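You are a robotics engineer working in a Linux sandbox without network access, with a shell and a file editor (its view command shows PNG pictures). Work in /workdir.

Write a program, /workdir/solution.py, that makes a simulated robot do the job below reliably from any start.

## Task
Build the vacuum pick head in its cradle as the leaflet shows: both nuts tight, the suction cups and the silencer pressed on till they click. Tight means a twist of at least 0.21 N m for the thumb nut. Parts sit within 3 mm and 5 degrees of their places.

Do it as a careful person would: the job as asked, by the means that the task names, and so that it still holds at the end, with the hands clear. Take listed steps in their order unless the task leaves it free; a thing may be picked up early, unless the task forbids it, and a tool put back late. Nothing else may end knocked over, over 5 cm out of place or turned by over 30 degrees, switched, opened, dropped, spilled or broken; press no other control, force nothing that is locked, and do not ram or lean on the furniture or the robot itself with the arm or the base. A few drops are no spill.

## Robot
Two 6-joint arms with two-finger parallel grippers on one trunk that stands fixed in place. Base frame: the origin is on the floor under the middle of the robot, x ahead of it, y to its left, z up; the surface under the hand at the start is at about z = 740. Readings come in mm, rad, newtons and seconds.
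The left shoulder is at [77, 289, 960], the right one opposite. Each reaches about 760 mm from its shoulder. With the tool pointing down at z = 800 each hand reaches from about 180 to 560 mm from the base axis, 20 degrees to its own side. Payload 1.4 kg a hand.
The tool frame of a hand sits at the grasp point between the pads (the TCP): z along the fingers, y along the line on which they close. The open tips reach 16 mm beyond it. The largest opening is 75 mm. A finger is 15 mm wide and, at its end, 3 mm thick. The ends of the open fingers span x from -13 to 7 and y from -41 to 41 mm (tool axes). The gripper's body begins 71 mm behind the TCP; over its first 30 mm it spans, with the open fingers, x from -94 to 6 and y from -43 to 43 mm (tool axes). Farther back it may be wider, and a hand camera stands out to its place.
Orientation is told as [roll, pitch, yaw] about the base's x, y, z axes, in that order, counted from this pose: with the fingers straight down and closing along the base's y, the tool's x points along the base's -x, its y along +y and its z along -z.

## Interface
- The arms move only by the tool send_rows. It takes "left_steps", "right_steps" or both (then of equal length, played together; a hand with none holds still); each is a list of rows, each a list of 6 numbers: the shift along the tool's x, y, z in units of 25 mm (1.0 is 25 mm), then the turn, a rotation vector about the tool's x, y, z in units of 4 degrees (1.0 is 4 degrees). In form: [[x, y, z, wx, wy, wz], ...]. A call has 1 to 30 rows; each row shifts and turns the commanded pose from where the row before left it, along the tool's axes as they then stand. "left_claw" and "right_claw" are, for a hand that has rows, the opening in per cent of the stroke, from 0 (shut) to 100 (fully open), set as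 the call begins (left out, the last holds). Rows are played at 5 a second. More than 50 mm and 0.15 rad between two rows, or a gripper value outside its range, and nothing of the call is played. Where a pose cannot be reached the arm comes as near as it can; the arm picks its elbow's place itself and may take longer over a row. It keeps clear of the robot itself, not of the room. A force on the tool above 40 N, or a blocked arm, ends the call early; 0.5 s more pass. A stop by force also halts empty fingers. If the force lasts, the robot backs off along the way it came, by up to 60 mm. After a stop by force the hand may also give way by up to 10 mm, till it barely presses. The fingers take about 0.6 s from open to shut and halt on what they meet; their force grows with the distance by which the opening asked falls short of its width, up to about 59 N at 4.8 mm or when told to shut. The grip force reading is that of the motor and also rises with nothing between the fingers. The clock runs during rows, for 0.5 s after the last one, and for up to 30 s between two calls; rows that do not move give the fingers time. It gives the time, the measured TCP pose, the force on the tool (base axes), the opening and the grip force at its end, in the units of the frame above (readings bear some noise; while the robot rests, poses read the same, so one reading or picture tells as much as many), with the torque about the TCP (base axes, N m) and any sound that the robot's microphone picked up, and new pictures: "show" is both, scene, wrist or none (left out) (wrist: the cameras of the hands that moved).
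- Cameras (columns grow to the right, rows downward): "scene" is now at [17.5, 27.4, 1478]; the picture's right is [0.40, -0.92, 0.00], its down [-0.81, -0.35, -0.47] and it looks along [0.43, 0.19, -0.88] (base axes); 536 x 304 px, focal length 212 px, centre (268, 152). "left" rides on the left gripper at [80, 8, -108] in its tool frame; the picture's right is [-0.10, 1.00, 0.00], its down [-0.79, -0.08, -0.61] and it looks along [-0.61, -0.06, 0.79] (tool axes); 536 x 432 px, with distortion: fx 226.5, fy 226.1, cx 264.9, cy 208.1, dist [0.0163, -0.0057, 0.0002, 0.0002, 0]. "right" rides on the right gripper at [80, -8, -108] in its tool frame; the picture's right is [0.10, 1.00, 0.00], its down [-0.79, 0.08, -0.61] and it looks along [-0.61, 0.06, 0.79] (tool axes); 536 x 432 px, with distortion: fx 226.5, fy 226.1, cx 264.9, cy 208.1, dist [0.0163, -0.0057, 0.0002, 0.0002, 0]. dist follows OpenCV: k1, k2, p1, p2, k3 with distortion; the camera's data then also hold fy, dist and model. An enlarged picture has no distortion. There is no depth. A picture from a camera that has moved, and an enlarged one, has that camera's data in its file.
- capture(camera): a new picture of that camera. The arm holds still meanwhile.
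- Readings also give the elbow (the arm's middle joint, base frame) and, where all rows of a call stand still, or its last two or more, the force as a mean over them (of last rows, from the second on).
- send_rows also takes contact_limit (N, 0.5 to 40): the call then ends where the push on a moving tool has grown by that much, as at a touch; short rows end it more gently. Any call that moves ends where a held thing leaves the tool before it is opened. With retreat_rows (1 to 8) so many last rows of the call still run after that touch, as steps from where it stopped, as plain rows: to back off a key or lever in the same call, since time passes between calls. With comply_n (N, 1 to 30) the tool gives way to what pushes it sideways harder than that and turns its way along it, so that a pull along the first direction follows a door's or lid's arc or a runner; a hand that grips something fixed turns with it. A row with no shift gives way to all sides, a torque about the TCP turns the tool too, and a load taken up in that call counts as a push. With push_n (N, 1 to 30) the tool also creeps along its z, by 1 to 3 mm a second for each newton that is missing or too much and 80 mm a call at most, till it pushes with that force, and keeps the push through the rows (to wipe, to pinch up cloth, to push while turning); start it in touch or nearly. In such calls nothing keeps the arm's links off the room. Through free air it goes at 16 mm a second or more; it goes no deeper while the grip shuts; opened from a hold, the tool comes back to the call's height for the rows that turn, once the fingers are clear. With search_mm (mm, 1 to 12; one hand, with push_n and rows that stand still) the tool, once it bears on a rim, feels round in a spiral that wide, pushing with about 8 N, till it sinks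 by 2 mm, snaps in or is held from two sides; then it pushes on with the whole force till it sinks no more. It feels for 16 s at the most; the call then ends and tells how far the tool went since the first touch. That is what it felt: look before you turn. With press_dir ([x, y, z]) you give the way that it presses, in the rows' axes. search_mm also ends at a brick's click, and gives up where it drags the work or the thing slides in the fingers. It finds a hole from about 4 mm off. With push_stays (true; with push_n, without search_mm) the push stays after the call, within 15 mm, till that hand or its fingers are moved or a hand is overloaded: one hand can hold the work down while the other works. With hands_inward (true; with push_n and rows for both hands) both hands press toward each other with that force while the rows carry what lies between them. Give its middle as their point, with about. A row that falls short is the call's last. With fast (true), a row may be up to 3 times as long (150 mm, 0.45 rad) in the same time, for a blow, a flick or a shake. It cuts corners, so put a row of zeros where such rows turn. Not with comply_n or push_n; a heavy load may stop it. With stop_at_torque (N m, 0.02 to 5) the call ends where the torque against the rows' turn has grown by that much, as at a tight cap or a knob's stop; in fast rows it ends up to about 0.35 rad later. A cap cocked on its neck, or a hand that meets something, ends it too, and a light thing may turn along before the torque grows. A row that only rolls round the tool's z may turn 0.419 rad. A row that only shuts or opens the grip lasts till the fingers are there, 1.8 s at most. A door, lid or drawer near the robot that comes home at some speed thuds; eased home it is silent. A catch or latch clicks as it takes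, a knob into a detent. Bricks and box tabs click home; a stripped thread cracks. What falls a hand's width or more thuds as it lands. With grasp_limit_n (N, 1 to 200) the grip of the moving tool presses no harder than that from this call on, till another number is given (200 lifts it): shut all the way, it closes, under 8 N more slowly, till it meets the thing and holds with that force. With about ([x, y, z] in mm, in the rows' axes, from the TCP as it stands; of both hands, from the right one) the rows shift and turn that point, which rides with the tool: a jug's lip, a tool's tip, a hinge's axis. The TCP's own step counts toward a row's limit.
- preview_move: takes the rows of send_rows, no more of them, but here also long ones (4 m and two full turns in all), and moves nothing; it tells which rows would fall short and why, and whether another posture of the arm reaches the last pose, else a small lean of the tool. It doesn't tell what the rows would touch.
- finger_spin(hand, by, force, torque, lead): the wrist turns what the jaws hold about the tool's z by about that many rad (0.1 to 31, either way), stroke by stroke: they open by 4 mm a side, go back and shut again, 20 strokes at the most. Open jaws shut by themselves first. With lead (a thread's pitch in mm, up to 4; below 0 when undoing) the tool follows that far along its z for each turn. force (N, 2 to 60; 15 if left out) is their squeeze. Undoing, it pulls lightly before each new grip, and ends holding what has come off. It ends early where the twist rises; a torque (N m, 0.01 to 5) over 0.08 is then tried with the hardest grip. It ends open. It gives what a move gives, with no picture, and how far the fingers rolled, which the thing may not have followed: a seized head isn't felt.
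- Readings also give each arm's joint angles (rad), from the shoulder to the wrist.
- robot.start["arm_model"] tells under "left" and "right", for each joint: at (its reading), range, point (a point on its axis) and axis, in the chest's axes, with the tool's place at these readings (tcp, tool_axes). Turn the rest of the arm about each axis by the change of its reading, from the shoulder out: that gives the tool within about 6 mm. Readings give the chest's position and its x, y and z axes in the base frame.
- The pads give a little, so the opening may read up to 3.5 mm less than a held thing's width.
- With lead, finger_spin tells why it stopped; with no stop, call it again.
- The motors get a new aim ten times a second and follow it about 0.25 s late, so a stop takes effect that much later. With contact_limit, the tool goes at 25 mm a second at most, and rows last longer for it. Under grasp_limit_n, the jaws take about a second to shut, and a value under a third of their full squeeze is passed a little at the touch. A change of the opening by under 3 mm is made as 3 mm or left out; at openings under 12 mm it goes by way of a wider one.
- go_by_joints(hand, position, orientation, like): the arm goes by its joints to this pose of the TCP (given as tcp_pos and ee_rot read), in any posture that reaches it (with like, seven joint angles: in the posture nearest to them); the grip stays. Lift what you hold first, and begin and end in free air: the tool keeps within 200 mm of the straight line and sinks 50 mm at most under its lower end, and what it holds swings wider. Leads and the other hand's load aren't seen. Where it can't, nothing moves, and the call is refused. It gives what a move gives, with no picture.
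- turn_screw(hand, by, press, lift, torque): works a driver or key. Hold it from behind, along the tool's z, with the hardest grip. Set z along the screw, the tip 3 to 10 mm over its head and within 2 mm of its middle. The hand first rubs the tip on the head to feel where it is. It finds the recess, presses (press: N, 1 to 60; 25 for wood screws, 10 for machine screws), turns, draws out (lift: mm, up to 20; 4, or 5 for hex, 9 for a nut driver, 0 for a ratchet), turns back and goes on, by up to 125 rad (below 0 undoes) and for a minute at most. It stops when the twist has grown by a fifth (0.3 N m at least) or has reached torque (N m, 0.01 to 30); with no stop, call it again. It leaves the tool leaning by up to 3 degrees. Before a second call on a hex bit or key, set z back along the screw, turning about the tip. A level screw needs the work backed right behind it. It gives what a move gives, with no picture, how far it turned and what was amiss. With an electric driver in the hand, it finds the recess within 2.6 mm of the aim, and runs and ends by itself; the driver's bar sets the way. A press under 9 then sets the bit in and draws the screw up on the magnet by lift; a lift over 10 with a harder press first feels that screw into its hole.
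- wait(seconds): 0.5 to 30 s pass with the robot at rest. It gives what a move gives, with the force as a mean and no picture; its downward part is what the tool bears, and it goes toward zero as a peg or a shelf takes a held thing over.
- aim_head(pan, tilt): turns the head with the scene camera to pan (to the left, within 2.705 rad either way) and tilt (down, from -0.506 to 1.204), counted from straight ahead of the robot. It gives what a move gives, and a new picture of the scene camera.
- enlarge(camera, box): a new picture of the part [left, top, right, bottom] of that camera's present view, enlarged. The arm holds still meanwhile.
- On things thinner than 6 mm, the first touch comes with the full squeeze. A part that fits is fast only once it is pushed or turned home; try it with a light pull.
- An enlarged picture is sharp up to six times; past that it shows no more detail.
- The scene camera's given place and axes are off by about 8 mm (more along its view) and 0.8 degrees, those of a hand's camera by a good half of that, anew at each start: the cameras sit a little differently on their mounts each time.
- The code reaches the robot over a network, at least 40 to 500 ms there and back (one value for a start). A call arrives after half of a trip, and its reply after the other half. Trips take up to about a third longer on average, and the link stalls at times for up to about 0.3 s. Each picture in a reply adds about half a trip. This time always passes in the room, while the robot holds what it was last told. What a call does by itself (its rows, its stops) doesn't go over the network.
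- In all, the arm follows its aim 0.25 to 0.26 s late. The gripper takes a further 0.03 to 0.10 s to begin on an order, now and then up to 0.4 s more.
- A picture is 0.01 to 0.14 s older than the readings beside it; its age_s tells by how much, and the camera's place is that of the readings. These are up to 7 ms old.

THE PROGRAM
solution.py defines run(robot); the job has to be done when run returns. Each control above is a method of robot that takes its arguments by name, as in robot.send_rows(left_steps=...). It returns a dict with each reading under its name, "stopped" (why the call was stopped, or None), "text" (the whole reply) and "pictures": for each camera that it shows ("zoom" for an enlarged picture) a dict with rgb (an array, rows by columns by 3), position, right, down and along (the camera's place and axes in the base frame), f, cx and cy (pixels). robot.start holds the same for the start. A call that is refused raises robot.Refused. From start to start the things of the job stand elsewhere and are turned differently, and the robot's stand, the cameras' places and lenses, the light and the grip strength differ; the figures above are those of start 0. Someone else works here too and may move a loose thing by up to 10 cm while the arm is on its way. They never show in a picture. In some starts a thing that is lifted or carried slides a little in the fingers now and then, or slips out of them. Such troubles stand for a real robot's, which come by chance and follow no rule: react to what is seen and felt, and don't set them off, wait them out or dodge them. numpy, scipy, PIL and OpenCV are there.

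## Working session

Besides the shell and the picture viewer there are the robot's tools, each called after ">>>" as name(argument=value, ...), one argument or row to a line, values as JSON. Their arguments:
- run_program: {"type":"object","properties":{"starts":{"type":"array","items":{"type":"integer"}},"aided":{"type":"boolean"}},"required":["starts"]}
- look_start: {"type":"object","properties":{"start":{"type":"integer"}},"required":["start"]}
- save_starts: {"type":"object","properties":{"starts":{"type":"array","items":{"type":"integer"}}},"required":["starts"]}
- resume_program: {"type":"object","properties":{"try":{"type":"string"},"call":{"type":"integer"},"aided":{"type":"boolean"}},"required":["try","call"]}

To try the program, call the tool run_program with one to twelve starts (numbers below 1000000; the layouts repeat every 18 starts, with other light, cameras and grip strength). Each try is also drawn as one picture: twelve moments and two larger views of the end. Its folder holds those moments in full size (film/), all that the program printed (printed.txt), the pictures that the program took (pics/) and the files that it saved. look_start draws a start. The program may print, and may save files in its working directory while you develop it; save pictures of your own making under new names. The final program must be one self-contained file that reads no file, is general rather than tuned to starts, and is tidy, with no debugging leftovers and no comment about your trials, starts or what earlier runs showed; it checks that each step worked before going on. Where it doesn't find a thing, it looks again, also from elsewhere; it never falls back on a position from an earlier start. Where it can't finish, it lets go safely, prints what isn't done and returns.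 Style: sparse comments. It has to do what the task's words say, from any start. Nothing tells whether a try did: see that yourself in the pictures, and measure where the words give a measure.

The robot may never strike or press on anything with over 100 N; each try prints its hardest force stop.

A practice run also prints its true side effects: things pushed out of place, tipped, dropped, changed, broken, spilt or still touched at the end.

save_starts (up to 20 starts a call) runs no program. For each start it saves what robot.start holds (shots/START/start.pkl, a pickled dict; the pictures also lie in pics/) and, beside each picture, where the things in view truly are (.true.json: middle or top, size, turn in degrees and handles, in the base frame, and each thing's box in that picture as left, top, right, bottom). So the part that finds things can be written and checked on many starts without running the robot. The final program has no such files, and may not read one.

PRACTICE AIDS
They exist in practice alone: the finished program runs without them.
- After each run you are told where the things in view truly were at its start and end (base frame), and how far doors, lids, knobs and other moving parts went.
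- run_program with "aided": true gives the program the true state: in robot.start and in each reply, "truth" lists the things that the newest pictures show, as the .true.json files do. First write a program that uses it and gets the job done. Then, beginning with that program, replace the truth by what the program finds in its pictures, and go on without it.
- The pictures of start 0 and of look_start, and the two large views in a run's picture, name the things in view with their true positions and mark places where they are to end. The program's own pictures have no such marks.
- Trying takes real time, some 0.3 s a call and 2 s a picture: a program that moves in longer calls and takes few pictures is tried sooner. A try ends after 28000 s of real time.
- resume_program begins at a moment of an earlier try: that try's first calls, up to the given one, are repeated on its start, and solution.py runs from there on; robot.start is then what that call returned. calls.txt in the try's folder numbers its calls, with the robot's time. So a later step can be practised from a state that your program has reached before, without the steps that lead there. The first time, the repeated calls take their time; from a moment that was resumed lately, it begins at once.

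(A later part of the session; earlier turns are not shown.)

View /workdir/tmp/a.png

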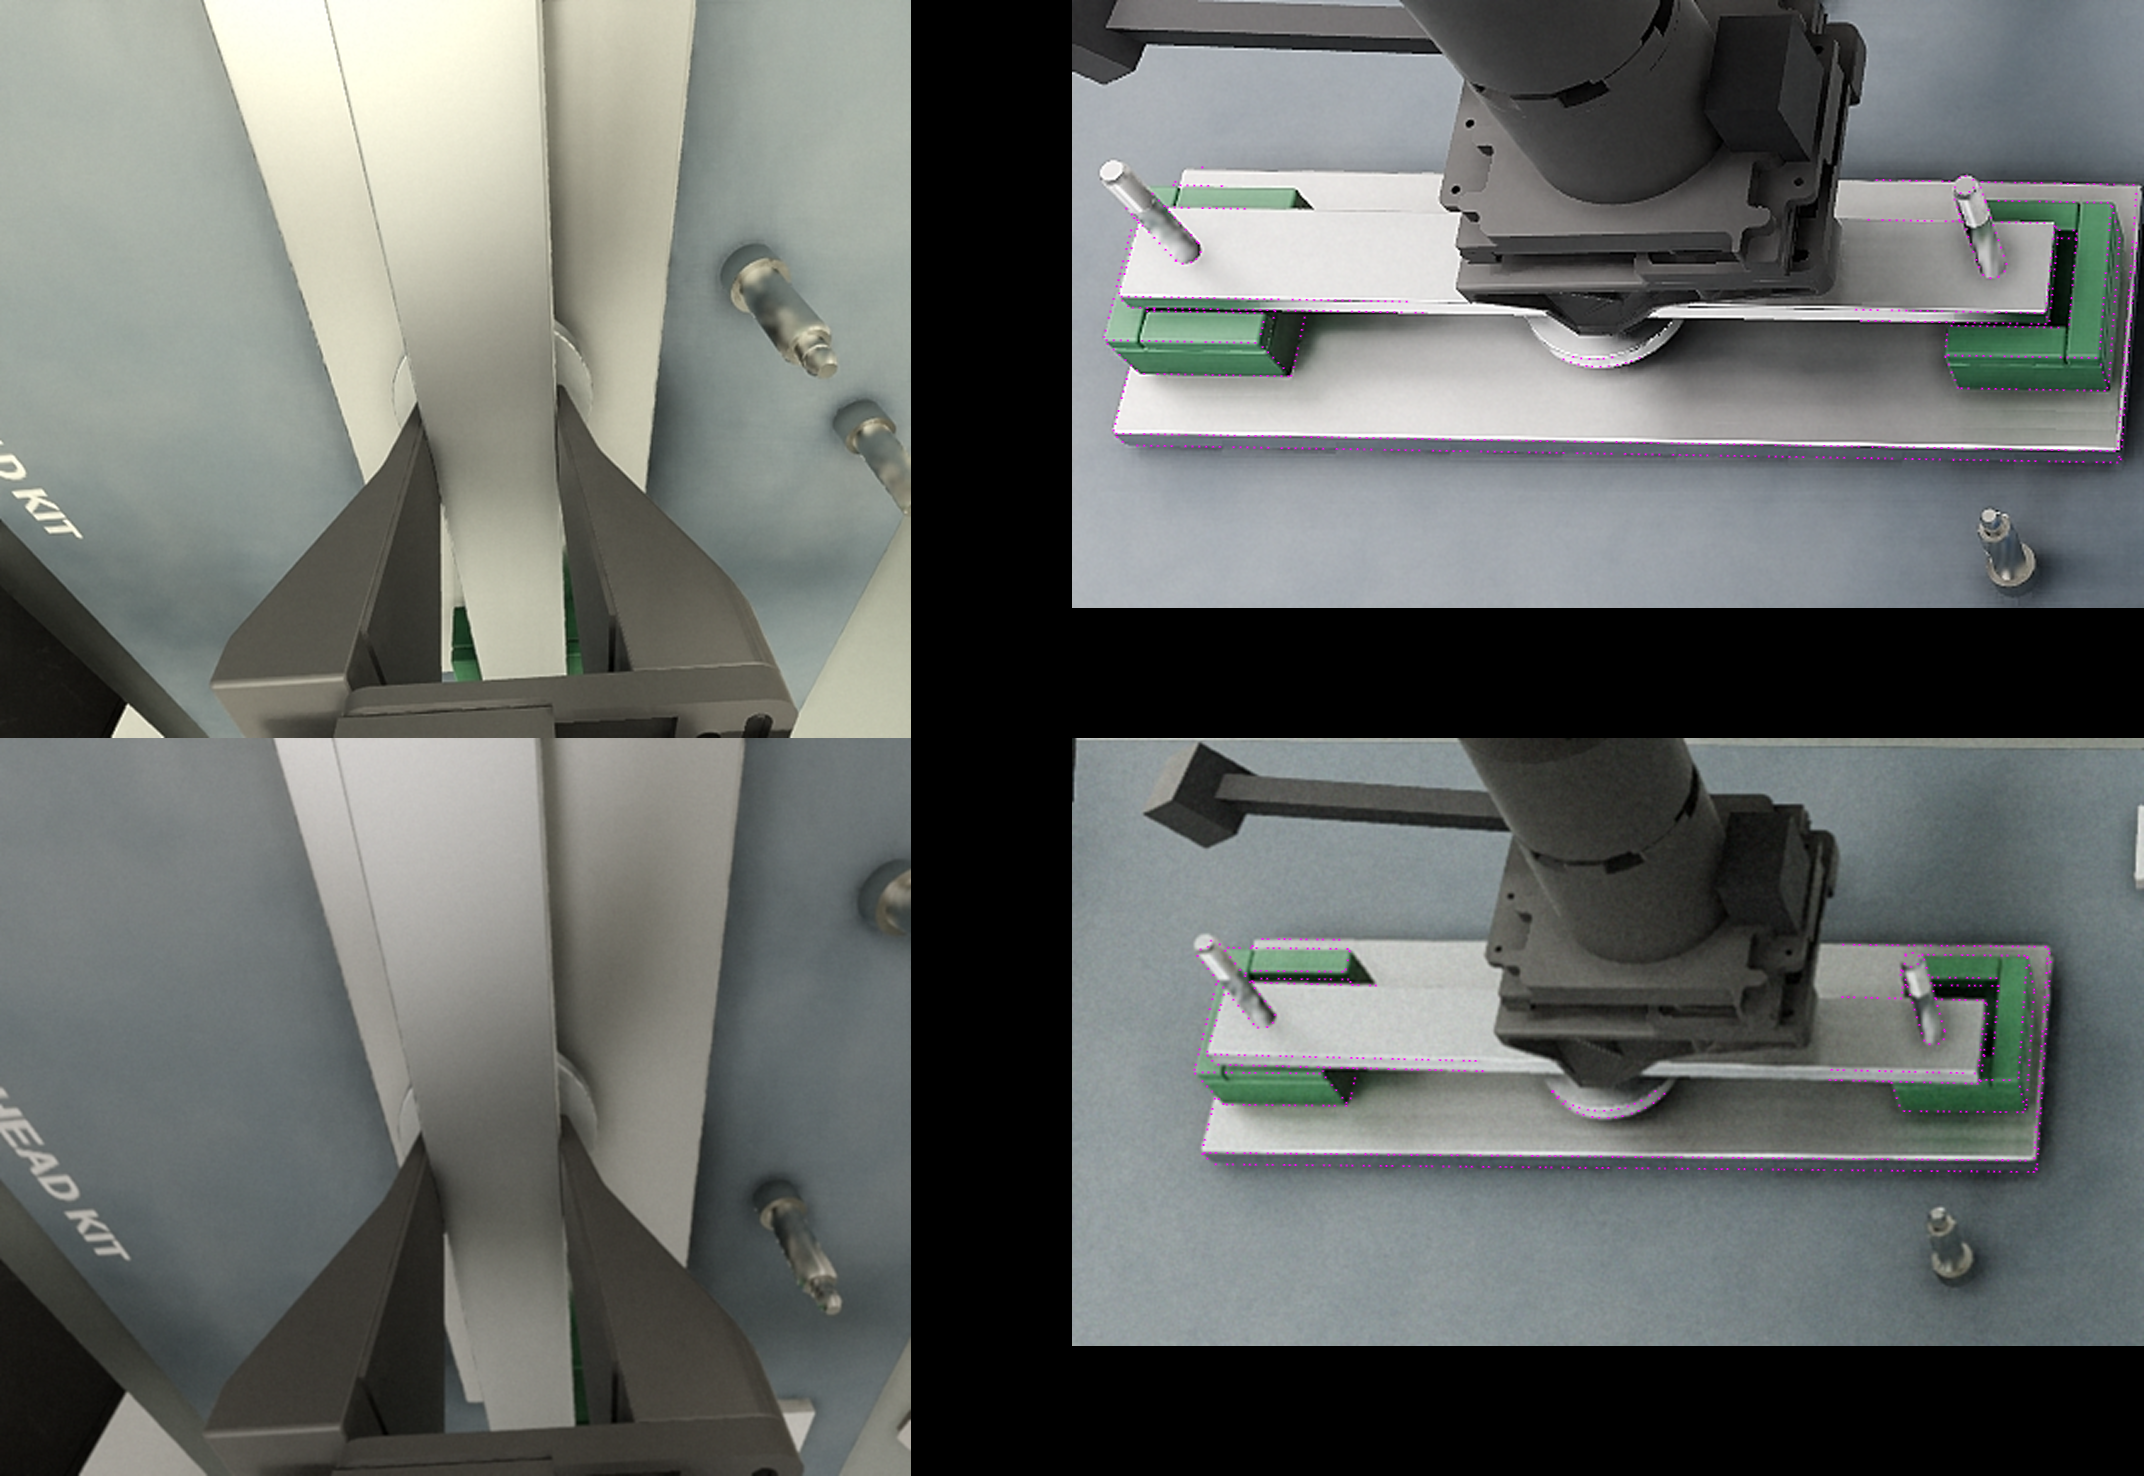

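```bash
cd /workdir && ls && wc -l src/*.py && cat src/a_geom.py src/b_shapes.py
```

```text
__pycache__
ba.py
base0.py
crop.py
dev.py
dev0.py
exp.py
harness.py
kin.py
lg.sh
mk.sh
mont.py
pics
prof.py
runs
shots
show.py
solution.py
src
start0
t1.py
t10.py
t11.py
t12.py
t13.py
t14.py
t14.sh
t15.py
t16.py
t2.py
t20.py
t21.py
t22.py
t23.py
t24.py
t25.py
t26.py
t3.py
t4.py
t5.py
t6.py
t7.py
t8.py
t9.py
tmp
vis0.py
   96 src/a_geom.py
  210 src/b_shapes.py
  204 src/c_vision.py
  295 src/d_find.py
  257 src/e_arm.py
  181 src/f_bench.py
  207 src/g_job.py
 1450 total
"""Builds the vacuum pick head in its cradle. Lengths are in mm, angles in rad."""
import cv2
import numpy as np
from scipy.linalg import block_diag
from scipy.spatial import ConvexHull
from scipy.spatial.transform import Rotation

EX, EY, UP = np.eye(3)
DOWNWARD = np.diag([-1.0, 1.0, -1.0])
DEG = np.pi / 180


# ---------------------------------------------------------------- geometry

def norm(v):
    return np.linalg.norm(v, axis=-1)


def unit(v):
    return v / (norm(v)[..., None] + 1e-12)


def turn(w):
    return Rotation.from_rotvec(w).as_matrix()


def about(axis, angle):
    return turn(np.multiply.outer(angle, axis))


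def turn_of(R):
    return Rotation.from_matrix(R).as_rotvec()


def swing(a, b):
    """The shortest rotation that takes direction a to direction b."""
    w = np.cross(a, b)
    return turn(unit(w) * np.arctan2(norm(w), np.dot(a, b)))


def angle_between(a, b):
    return np.arctan2(norm(np.cross(a, b)), np.sum(a * b, -1))


def heading(v):
    return np.arctan2(v[..., 1], v[..., 0])


def flat(v):
    return v * [1, 1, 0]


def lattice(*axes):
    return np.stack(np.meshgrid(*axes, indexing="ij"), -1).reshape(-1, len(axes))


class Kinematics:
    """Closed-form kinematics of one arm, for arrays of poses; the right arm mirrors the left."""
    BASE = np.array([60.0, 300.0, 960.0])
    WRIST = np.array([-44.0, 0.0, -166.3])
    REST = np.array([[1.0, 0, 0], [0, 0, -1], [0, 1, 0]])
    SHOULDER, UPPER, FORE, KINK, LINK = 20.0, 264.0, 252.24, -0.2402, 74.0
    JOINTS = [0, 1, 3, 4, 5, 6]

    def __init__(self, side, ranges):
        self.mirror = np.array([1.0, 1.0 if side == "left" else -1.0, 1.0])
        self.base = self.BASE * self.mirror
        self.low, self.high = np.array(ranges)[self.JOINTS].T

    def joints(self, p, R):
        p, R = p * self.mirror, R * np.outer(self.mirror, self.mirror)
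        w = p + R @ self.WRIST - self.BASE
        q1 = -heading(w)
        A = about(UP, q1) @ R @ self.REST.T
        pitch = np.arctan2(A[..., 2, 1], -A[..., 0, 1]) + np.pi / 2
        r = norm(flat(w)) - self.SHOULDER - self.LINK * np.sin(pitch)
        z = w[..., 2] - self.LINK * np.cos(pitch)
        c = (r * r + z * z - self.UPPER ** 2 - self.FORE ** 2) / (2 * self.UPPER * self.FORE)
        bend = np.arccos(np.clip(c, -1, 1))
        q2 = np.arctan2(r, z) - np.arctan2(self.FORE * np.sin(bend), self.UPPER + self.FORE * np.cos(bend))
        q3 = bend - self.KINK
        return np.stack([q1, q2, q3, pitch - q2 - q3, np.arccos(np.clip(A[..., 1, 1], -1, 1)),
                         np.arctan2(-A[..., 1, 0], A[..., 1, 2])], -1)

    def pose(self, q):
        q1, q2, q3, q4, q5, q6 = np.moveaxis(q, -1, 0)
        links = ((self.UPPER, q2), (self.FORE, q2 + q3 + self.KINK), (self.LINK, q2 + q3 + q4))
        r = self.SHOULDER + sum(length * np.sin(a) for length, a in links)
        z = sum(length * np.cos(a) for length, a in links)
        R = about(UP, -q1) @ about(EY, q2 + q3 + q4) @ about(EX, -q5) @ about(EY, q6) @ self.REST
        p = self.BASE + np.stack([r * np.cos(q1), -r * np.sin(q1), z], -1) - R @ self.WRIST
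        return p * self.mirror, R * np.outer(self.mirror, self.mirror)

    def margin(self, q):
        """How far a posture is from the joint limits and from the stretched elbow."""
        return np.minimum(np.minimum(q - self.low, self.high - q).min(-1), (q[..., 2] + self.KINK - 0.2) / 2)


# ---------------------------------------------------------------- shapes

TABLE, MAT = 740.0, 746.0
PORTS, STUDS = (-76.0, -38.0, 38.0, 76.0), (-118.0, 118.0)
RACK_HOLES = [(-85, 7.5), (-42.5, 7.5), (0, 7.5), (42.5, 7.5), (85, 9.5)]


def box(lo, hi):
    return lattice(*zip(lo, hi)).astype(float)


def box_lines(v):
    return [(v[i], v[i + k]) for i in range(8) for k in (1, 2, 4) if not i & k]


def chain(points):
    return list(zip(points, points[1:]))


def loop(points, z):
    return chain([(x, y, z) for x, y in points + points[:1]])


def along(a, b, step):
    a, b = np.array(a, float), np.array(b, float)
    n = max(1, round(norm(b - a) / step))
    return a + (np.arange(n)[:, None] + 0.5) / n * (b - a), np.tile((b - a) / n, (n, 1))


def around(x, r, z, step):
    n = max(12, round(2 * np.pi * r / step))
    a = np.arange(n) * 2 * np.pi / n
    out = np.c_[np.cos(a), np.sin(a), 0 * a]
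    return r * out + [x, 0, z], np.cross(UP, out) * 2 * np.pi * r / n


class Shape:
    """Convex solids and turned profiles (x, [(r, z), ...]), with the lines and rings that show on them."""

    def __init__(self, solids=(), lines=(), lathes=(), rings=(), step=2.07, fine=0.83):
        self.solids = [np.array(v, float) for v in solids]
        self.planes = [np.unique(ConvexHull(v).equations.round(6), axis=0) for v in self.solids]
        self.lathes = [(x, np.array(p, float)) for x, p in lathes]
        marks = [along(a, b, step) for a, b in lines] + [around(*ring, fine) for ring in rings]
        self.marks = [np.vstack([np.zeros((0, 3))] + [m[k] for m in marks]) for k in (0, 1)]
        self.cones = np.array([(x, *a, *b) for x, p in self.lathes for a, b in chain(p) if b[1] > a[1]]).reshape(-1, 5)
        flanks = [np.hstack(along(c[:3], c[[0, 3, 4]], fine * 0.7)) for c in self.cones]
        self.flanks = np.vstack([np.zeros((0, 6))] + flanks)
        self.corners = np.vstack(self.solids + [around(x, r, z, 4)[0] for x, p in self.lathes for r, z in p])
        self.lo, self.hi = self.corners.min(0), self.corners.max(0)

    def edges(self, eye):
        """Points of the outline as seen from the eye, and the piece of outline that each stands for."""
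        x, r, z, _, dr, dz = self.flanks.T
        c = (r + dr * (eye[2] - z) / dz) / (np.hypot(eye[0] - x, eye[1]) + 1e-9)
        P, T = [self.marks[0]], [self.marks[1]]
        for side in (1, -1):
            a = np.arctan2(eye[1], eye[0] - x) + side * np.arccos(np.clip(c, -1, 1))
            P.append(np.c_[x + r * np.cos(a), r * np.sin(a), z])
            T.append(np.c_[dr * np.cos(a), dr * np.sin(a), dz] * (np.abs(c) < 0.97)[:, None])
        return np.vstack(P), np.vstack(T)

    def hides(self, P, eye):
        far = norm(eye - P)
        D = (eye - P) / far[:, None] + 1e-9
        a, b = (self.lo - P) / D, (self.hi - P) / D
        i = np.flatnonzero(np.minimum(np.maximum(a, b).min(1), far) > np.maximum(np.minimum(a, b).max(1), 0.3))
        hidden = np.zeros(len(P), bool)
        P, D = P[i], D[i]
        for planes in self.planes:
            rate = D @ planes[:, :3].T
            t = -(P @ planes[:, :3].T + planes[:, 3] + 0.1) / rate
            hidden[i] |= np.where(rate > 0, t, 1e9).min(1) > np.where(rate < 0, t, 0.6).max(1)
        if len(self.cones):
            x, r0, z0, r1, z1 = self.cones.T
            (px, py, pz), (dx, dy, dz) = P.T[:, :, None], D.T[:, :, None]
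            a, b, k = (z0 - pz) / dz, (z1 - pz) / dz, (r1 - r0) / (z1 - z0)
            t0, t1 = np.maximum(np.minimum(a, b), 0.3), np.maximum(a, b)
            r, dr, px = r0 - 0.05 + k * (pz - z0), k * dz, px - x
            A, B, C = dx * dx + dy * dy - dr * dr, px * dx + py * dy - r * dr, px * px + py * py - r * r
            for t in (t0, t1, np.clip(-B / A, t0, t1)):
                hidden[i] |= ((t1 > t0) & (A * t * t + 2 * B * t + C < 0)).any(1)
        return hidden

    def distance(self, P):
        d = [(P @ planes[:, :3].T + planes[:, 3]).max(-1) for planes in self.planes]
        for x, r0, z0, r1, z1 in self.cones:
            side = np.hypot(P[..., 0] - x, P[..., 1]) - max(r0, r1)
            d.append(np.maximum(side, np.maximum(z0 - P[..., 2], P[..., 2] - z1)))
        return np.min(d, 0)


def turned(profile, rings, bores=()):
    return Shape(lathes=[(0, profile)], rings=[(0, *profile[i]) for i in rings] + [(0, *b) for b in bores])


def slab(length, width, height, holes=(), step=2.07):
    v = box((-length / 2, -width / 2, 0), (length / 2, width / 2, height))
    return Shape([v], box_lines(v), rings=[(x, r, height) for x, r in holes], step=step)


def bored(centre, port, stud):
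    return [(0, centre)] + [(x, port) for x in PORTS] + [(x, stud) for x in STUDS]


def cradle_shape(length=149.7, width=44.7, base=9.7, inner=100.3, outer=145.6, half=25.5, pocket=16.0, end=136.0,
                 floor=30.0, top=35.7):
    solids = [box((-length, -width, 0), (length, width, base))]
    lines = box_lines(solids[0])
    for s in (1, -1):
        a, b, e = s * inner, s * outer, s * end
        solids += [box((a, -half, 1), (b, half, floor)), box((e, -half, 1), (b, half, top)),
                   box((a, -half, 1), (b, -pocket, top)), box((a, pocket, 1), (b, half, top))]
        block = [(a, -half), (b, -half), (b, half), (a, half)]
        hollow = [(a, pocket), (e, pocket), (e, -pocket), (a, -pocket)]
        lines += loop(block + hollow, top) + loop(block, 10.2) + loop(hollow, floor)
        lines += [((x, y, base), (x, y, top)) for x, y in block]
    return Shape(solids, lines)


def bar_shape(length=134.7, half=14.7, under=14.3, top=21.7, boss=24.7, foot=5.7, stud=3.9, crown=2.7, chamfer=1.5):
    v = box((-length, -half, under), (length, half, top))
    studs = [(x, [(stud, top), (stud, 72 - chamfer), (crown, 72)]) for x in STUDS]
    rings = [(0, boss, 0.3), (0, boss, foot)] + [(x, *ring) for x in STUDS for ring in ((stud, 22), (crown, 72))]
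    return Shape([v], box_lines(v), studs + [(0, [(boss, 0), (boss, foot)])], rings)


def leaflet_shape(half=212.0, back=150.0, height=260.0):
    face = [(-half, 0, 0), (half, 0, 0), (half, back, height), (-half, back, height)]
    return Shape([face + [(-half, 190, 0), (half, 190, 0)]], chain(face + face[:1]), step=6.1)


def basket_shape(x=161.0, y=127.0, height=57.5):
    lines = []
    for z in (0, height):
        for s in (1, -1):
            lines += [((20 - x, s * y, z), (x - 20, s * y, z)), ((s * x, 20 - y, z), (s * x, y - 20, z))]
    return Shape([box((-x, -y, 0), (x, y, height))], lines, step=6.1)


def finger_shape():
    """The finger on the +y side, shut."""
    end = [(x, y, 16) for x in (6.0, -5.2) for y in (0, 2.9)]
    knee = [(x, y, -10) for x in (7.4, -26.5) for y in (0, 6.8)]
    root = [(x, y, -35) for x in (7.4, -55) for y in (0, 24)]
    slide = [(x, y, z) for x in (7.4, -94) for y in (0, 33) for z in (-44, -72)]
    lines = [(end[1], knee[1]), (end[2], knee[2]), (end[0], knee[0]), (end[0], end[2]), (end[0], (6.0, 2.1, 16))]
    return Shape([end + knee, knee + root, root + slide], lines, step=0.43)


SHAPES = {
    "mat": slab(812, 329, MAT - TABLE, step=6.1),
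    "rack": slab(210, 34, 14, RACK_HOLES),
    "leaflet": leaflet_shape(),
    "basket": basket_shape(),
    "cradle": cradle_shape(),
    "bar": bar_shape(),
    "manifold": slab(270, 44, 24, bored(9.25, 7.25, 4.5)),
    "plate": slab(270, 44, 8, bored(6.5, 5.6, 4.5)),
    "filter": turned([(5.8, 0), (7, 1.2), (7, 8.8), (5.8, 10)], (0, 1, 2, 3)),
    "stem": turned([(5.8, 0), (7, 1.2), (7, 10.5), (5, 10.5), (5, 39), (4.2, 40), (2.9, 40), (2.9, 46.6), (1.75, 49)],
                   (0, 1, 2, 5, 8)),
    "cartridge": turned([(7.8, 0), (9, 1.2), (9, 21.5), (6, 21.5), (6, 37), (5.2, 38), (2.9, 38), (2.9, 44.6), (1.75, 47)],
                        (0, 1, 2, 5, 8)),
    "nut": turned([(9, 0), (9, 5.5), (14.8, 5.5), (14.8, 16)], (0, 2, 3), [(4.2, 16)]),
    "silencer": turned([(8, 0), (8, 12), (7.3, 14), (8, 16), (8, 18), (7.3, 20), (8, 22), (8, 25), (7.3, 26)], (0, 8)),
    "cup": turned([(7.5, 0), (7.5, 11), (9.9, 12.8), (6.8, 15.6), (9.9, 17.9), (6.8, 20.3), (10.1, 24)], (0, 2, 4, 6)),
    "finger": finger_shape(),
    "palm": Shape([box((-96, -52, -105), (8, 52, -50)), box((-105, -60, -200), (17, 60, -105))]),
    "camera": Shape([[(x, y, z) for x, z in ((72, -110), (96, -93), (116, -118), (92, -135)) for y in (-26, 26)],
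                     box((0, -16, -122), (80, 16, -106))]),
    "limb": turned([(42, -35), (42, 295)], ()),
    "wrist": turned([(48, -40), (48, 120)], ()),
    "stand": Shape([box((-200, -495, 850), (155, 467, 895))]),
}
LONG = ("cradle", "bar", "manifold", "plate")
SMALL = {"filter": 4, "stem": 4, "cartridge": 1, "nut": 2, "silencer": 1, "cup": 4}


class Thing:
    def __init__(self, kind, p, R=np.eye(3)):
        self.kind, self.shape, self.p, self.R = kind, SHAPES[kind], np.array(p, float), R
        self.match = 0.0
        self.seen = 0.0

    def world(self, P):
        return np.asarray(P) @ self.R.T + self.p

    def local(self, P):
        return (P - self.p) @ self.R

    def move(self, shift, rotation, centre):
        self.p, self.R = centre + rotation @ (self.p - centre) + shift, rotation @ self.R

    def copy(self):
        return Thing(self.kind, self.p, self.R)

    @property
    def axis(self):
        return self.R[:, 2]

    @property
    def height(self):
        return self.shape.hi[2]

    @property
    def middle(self):
        return self.p + self.axis * self.height / 2
```

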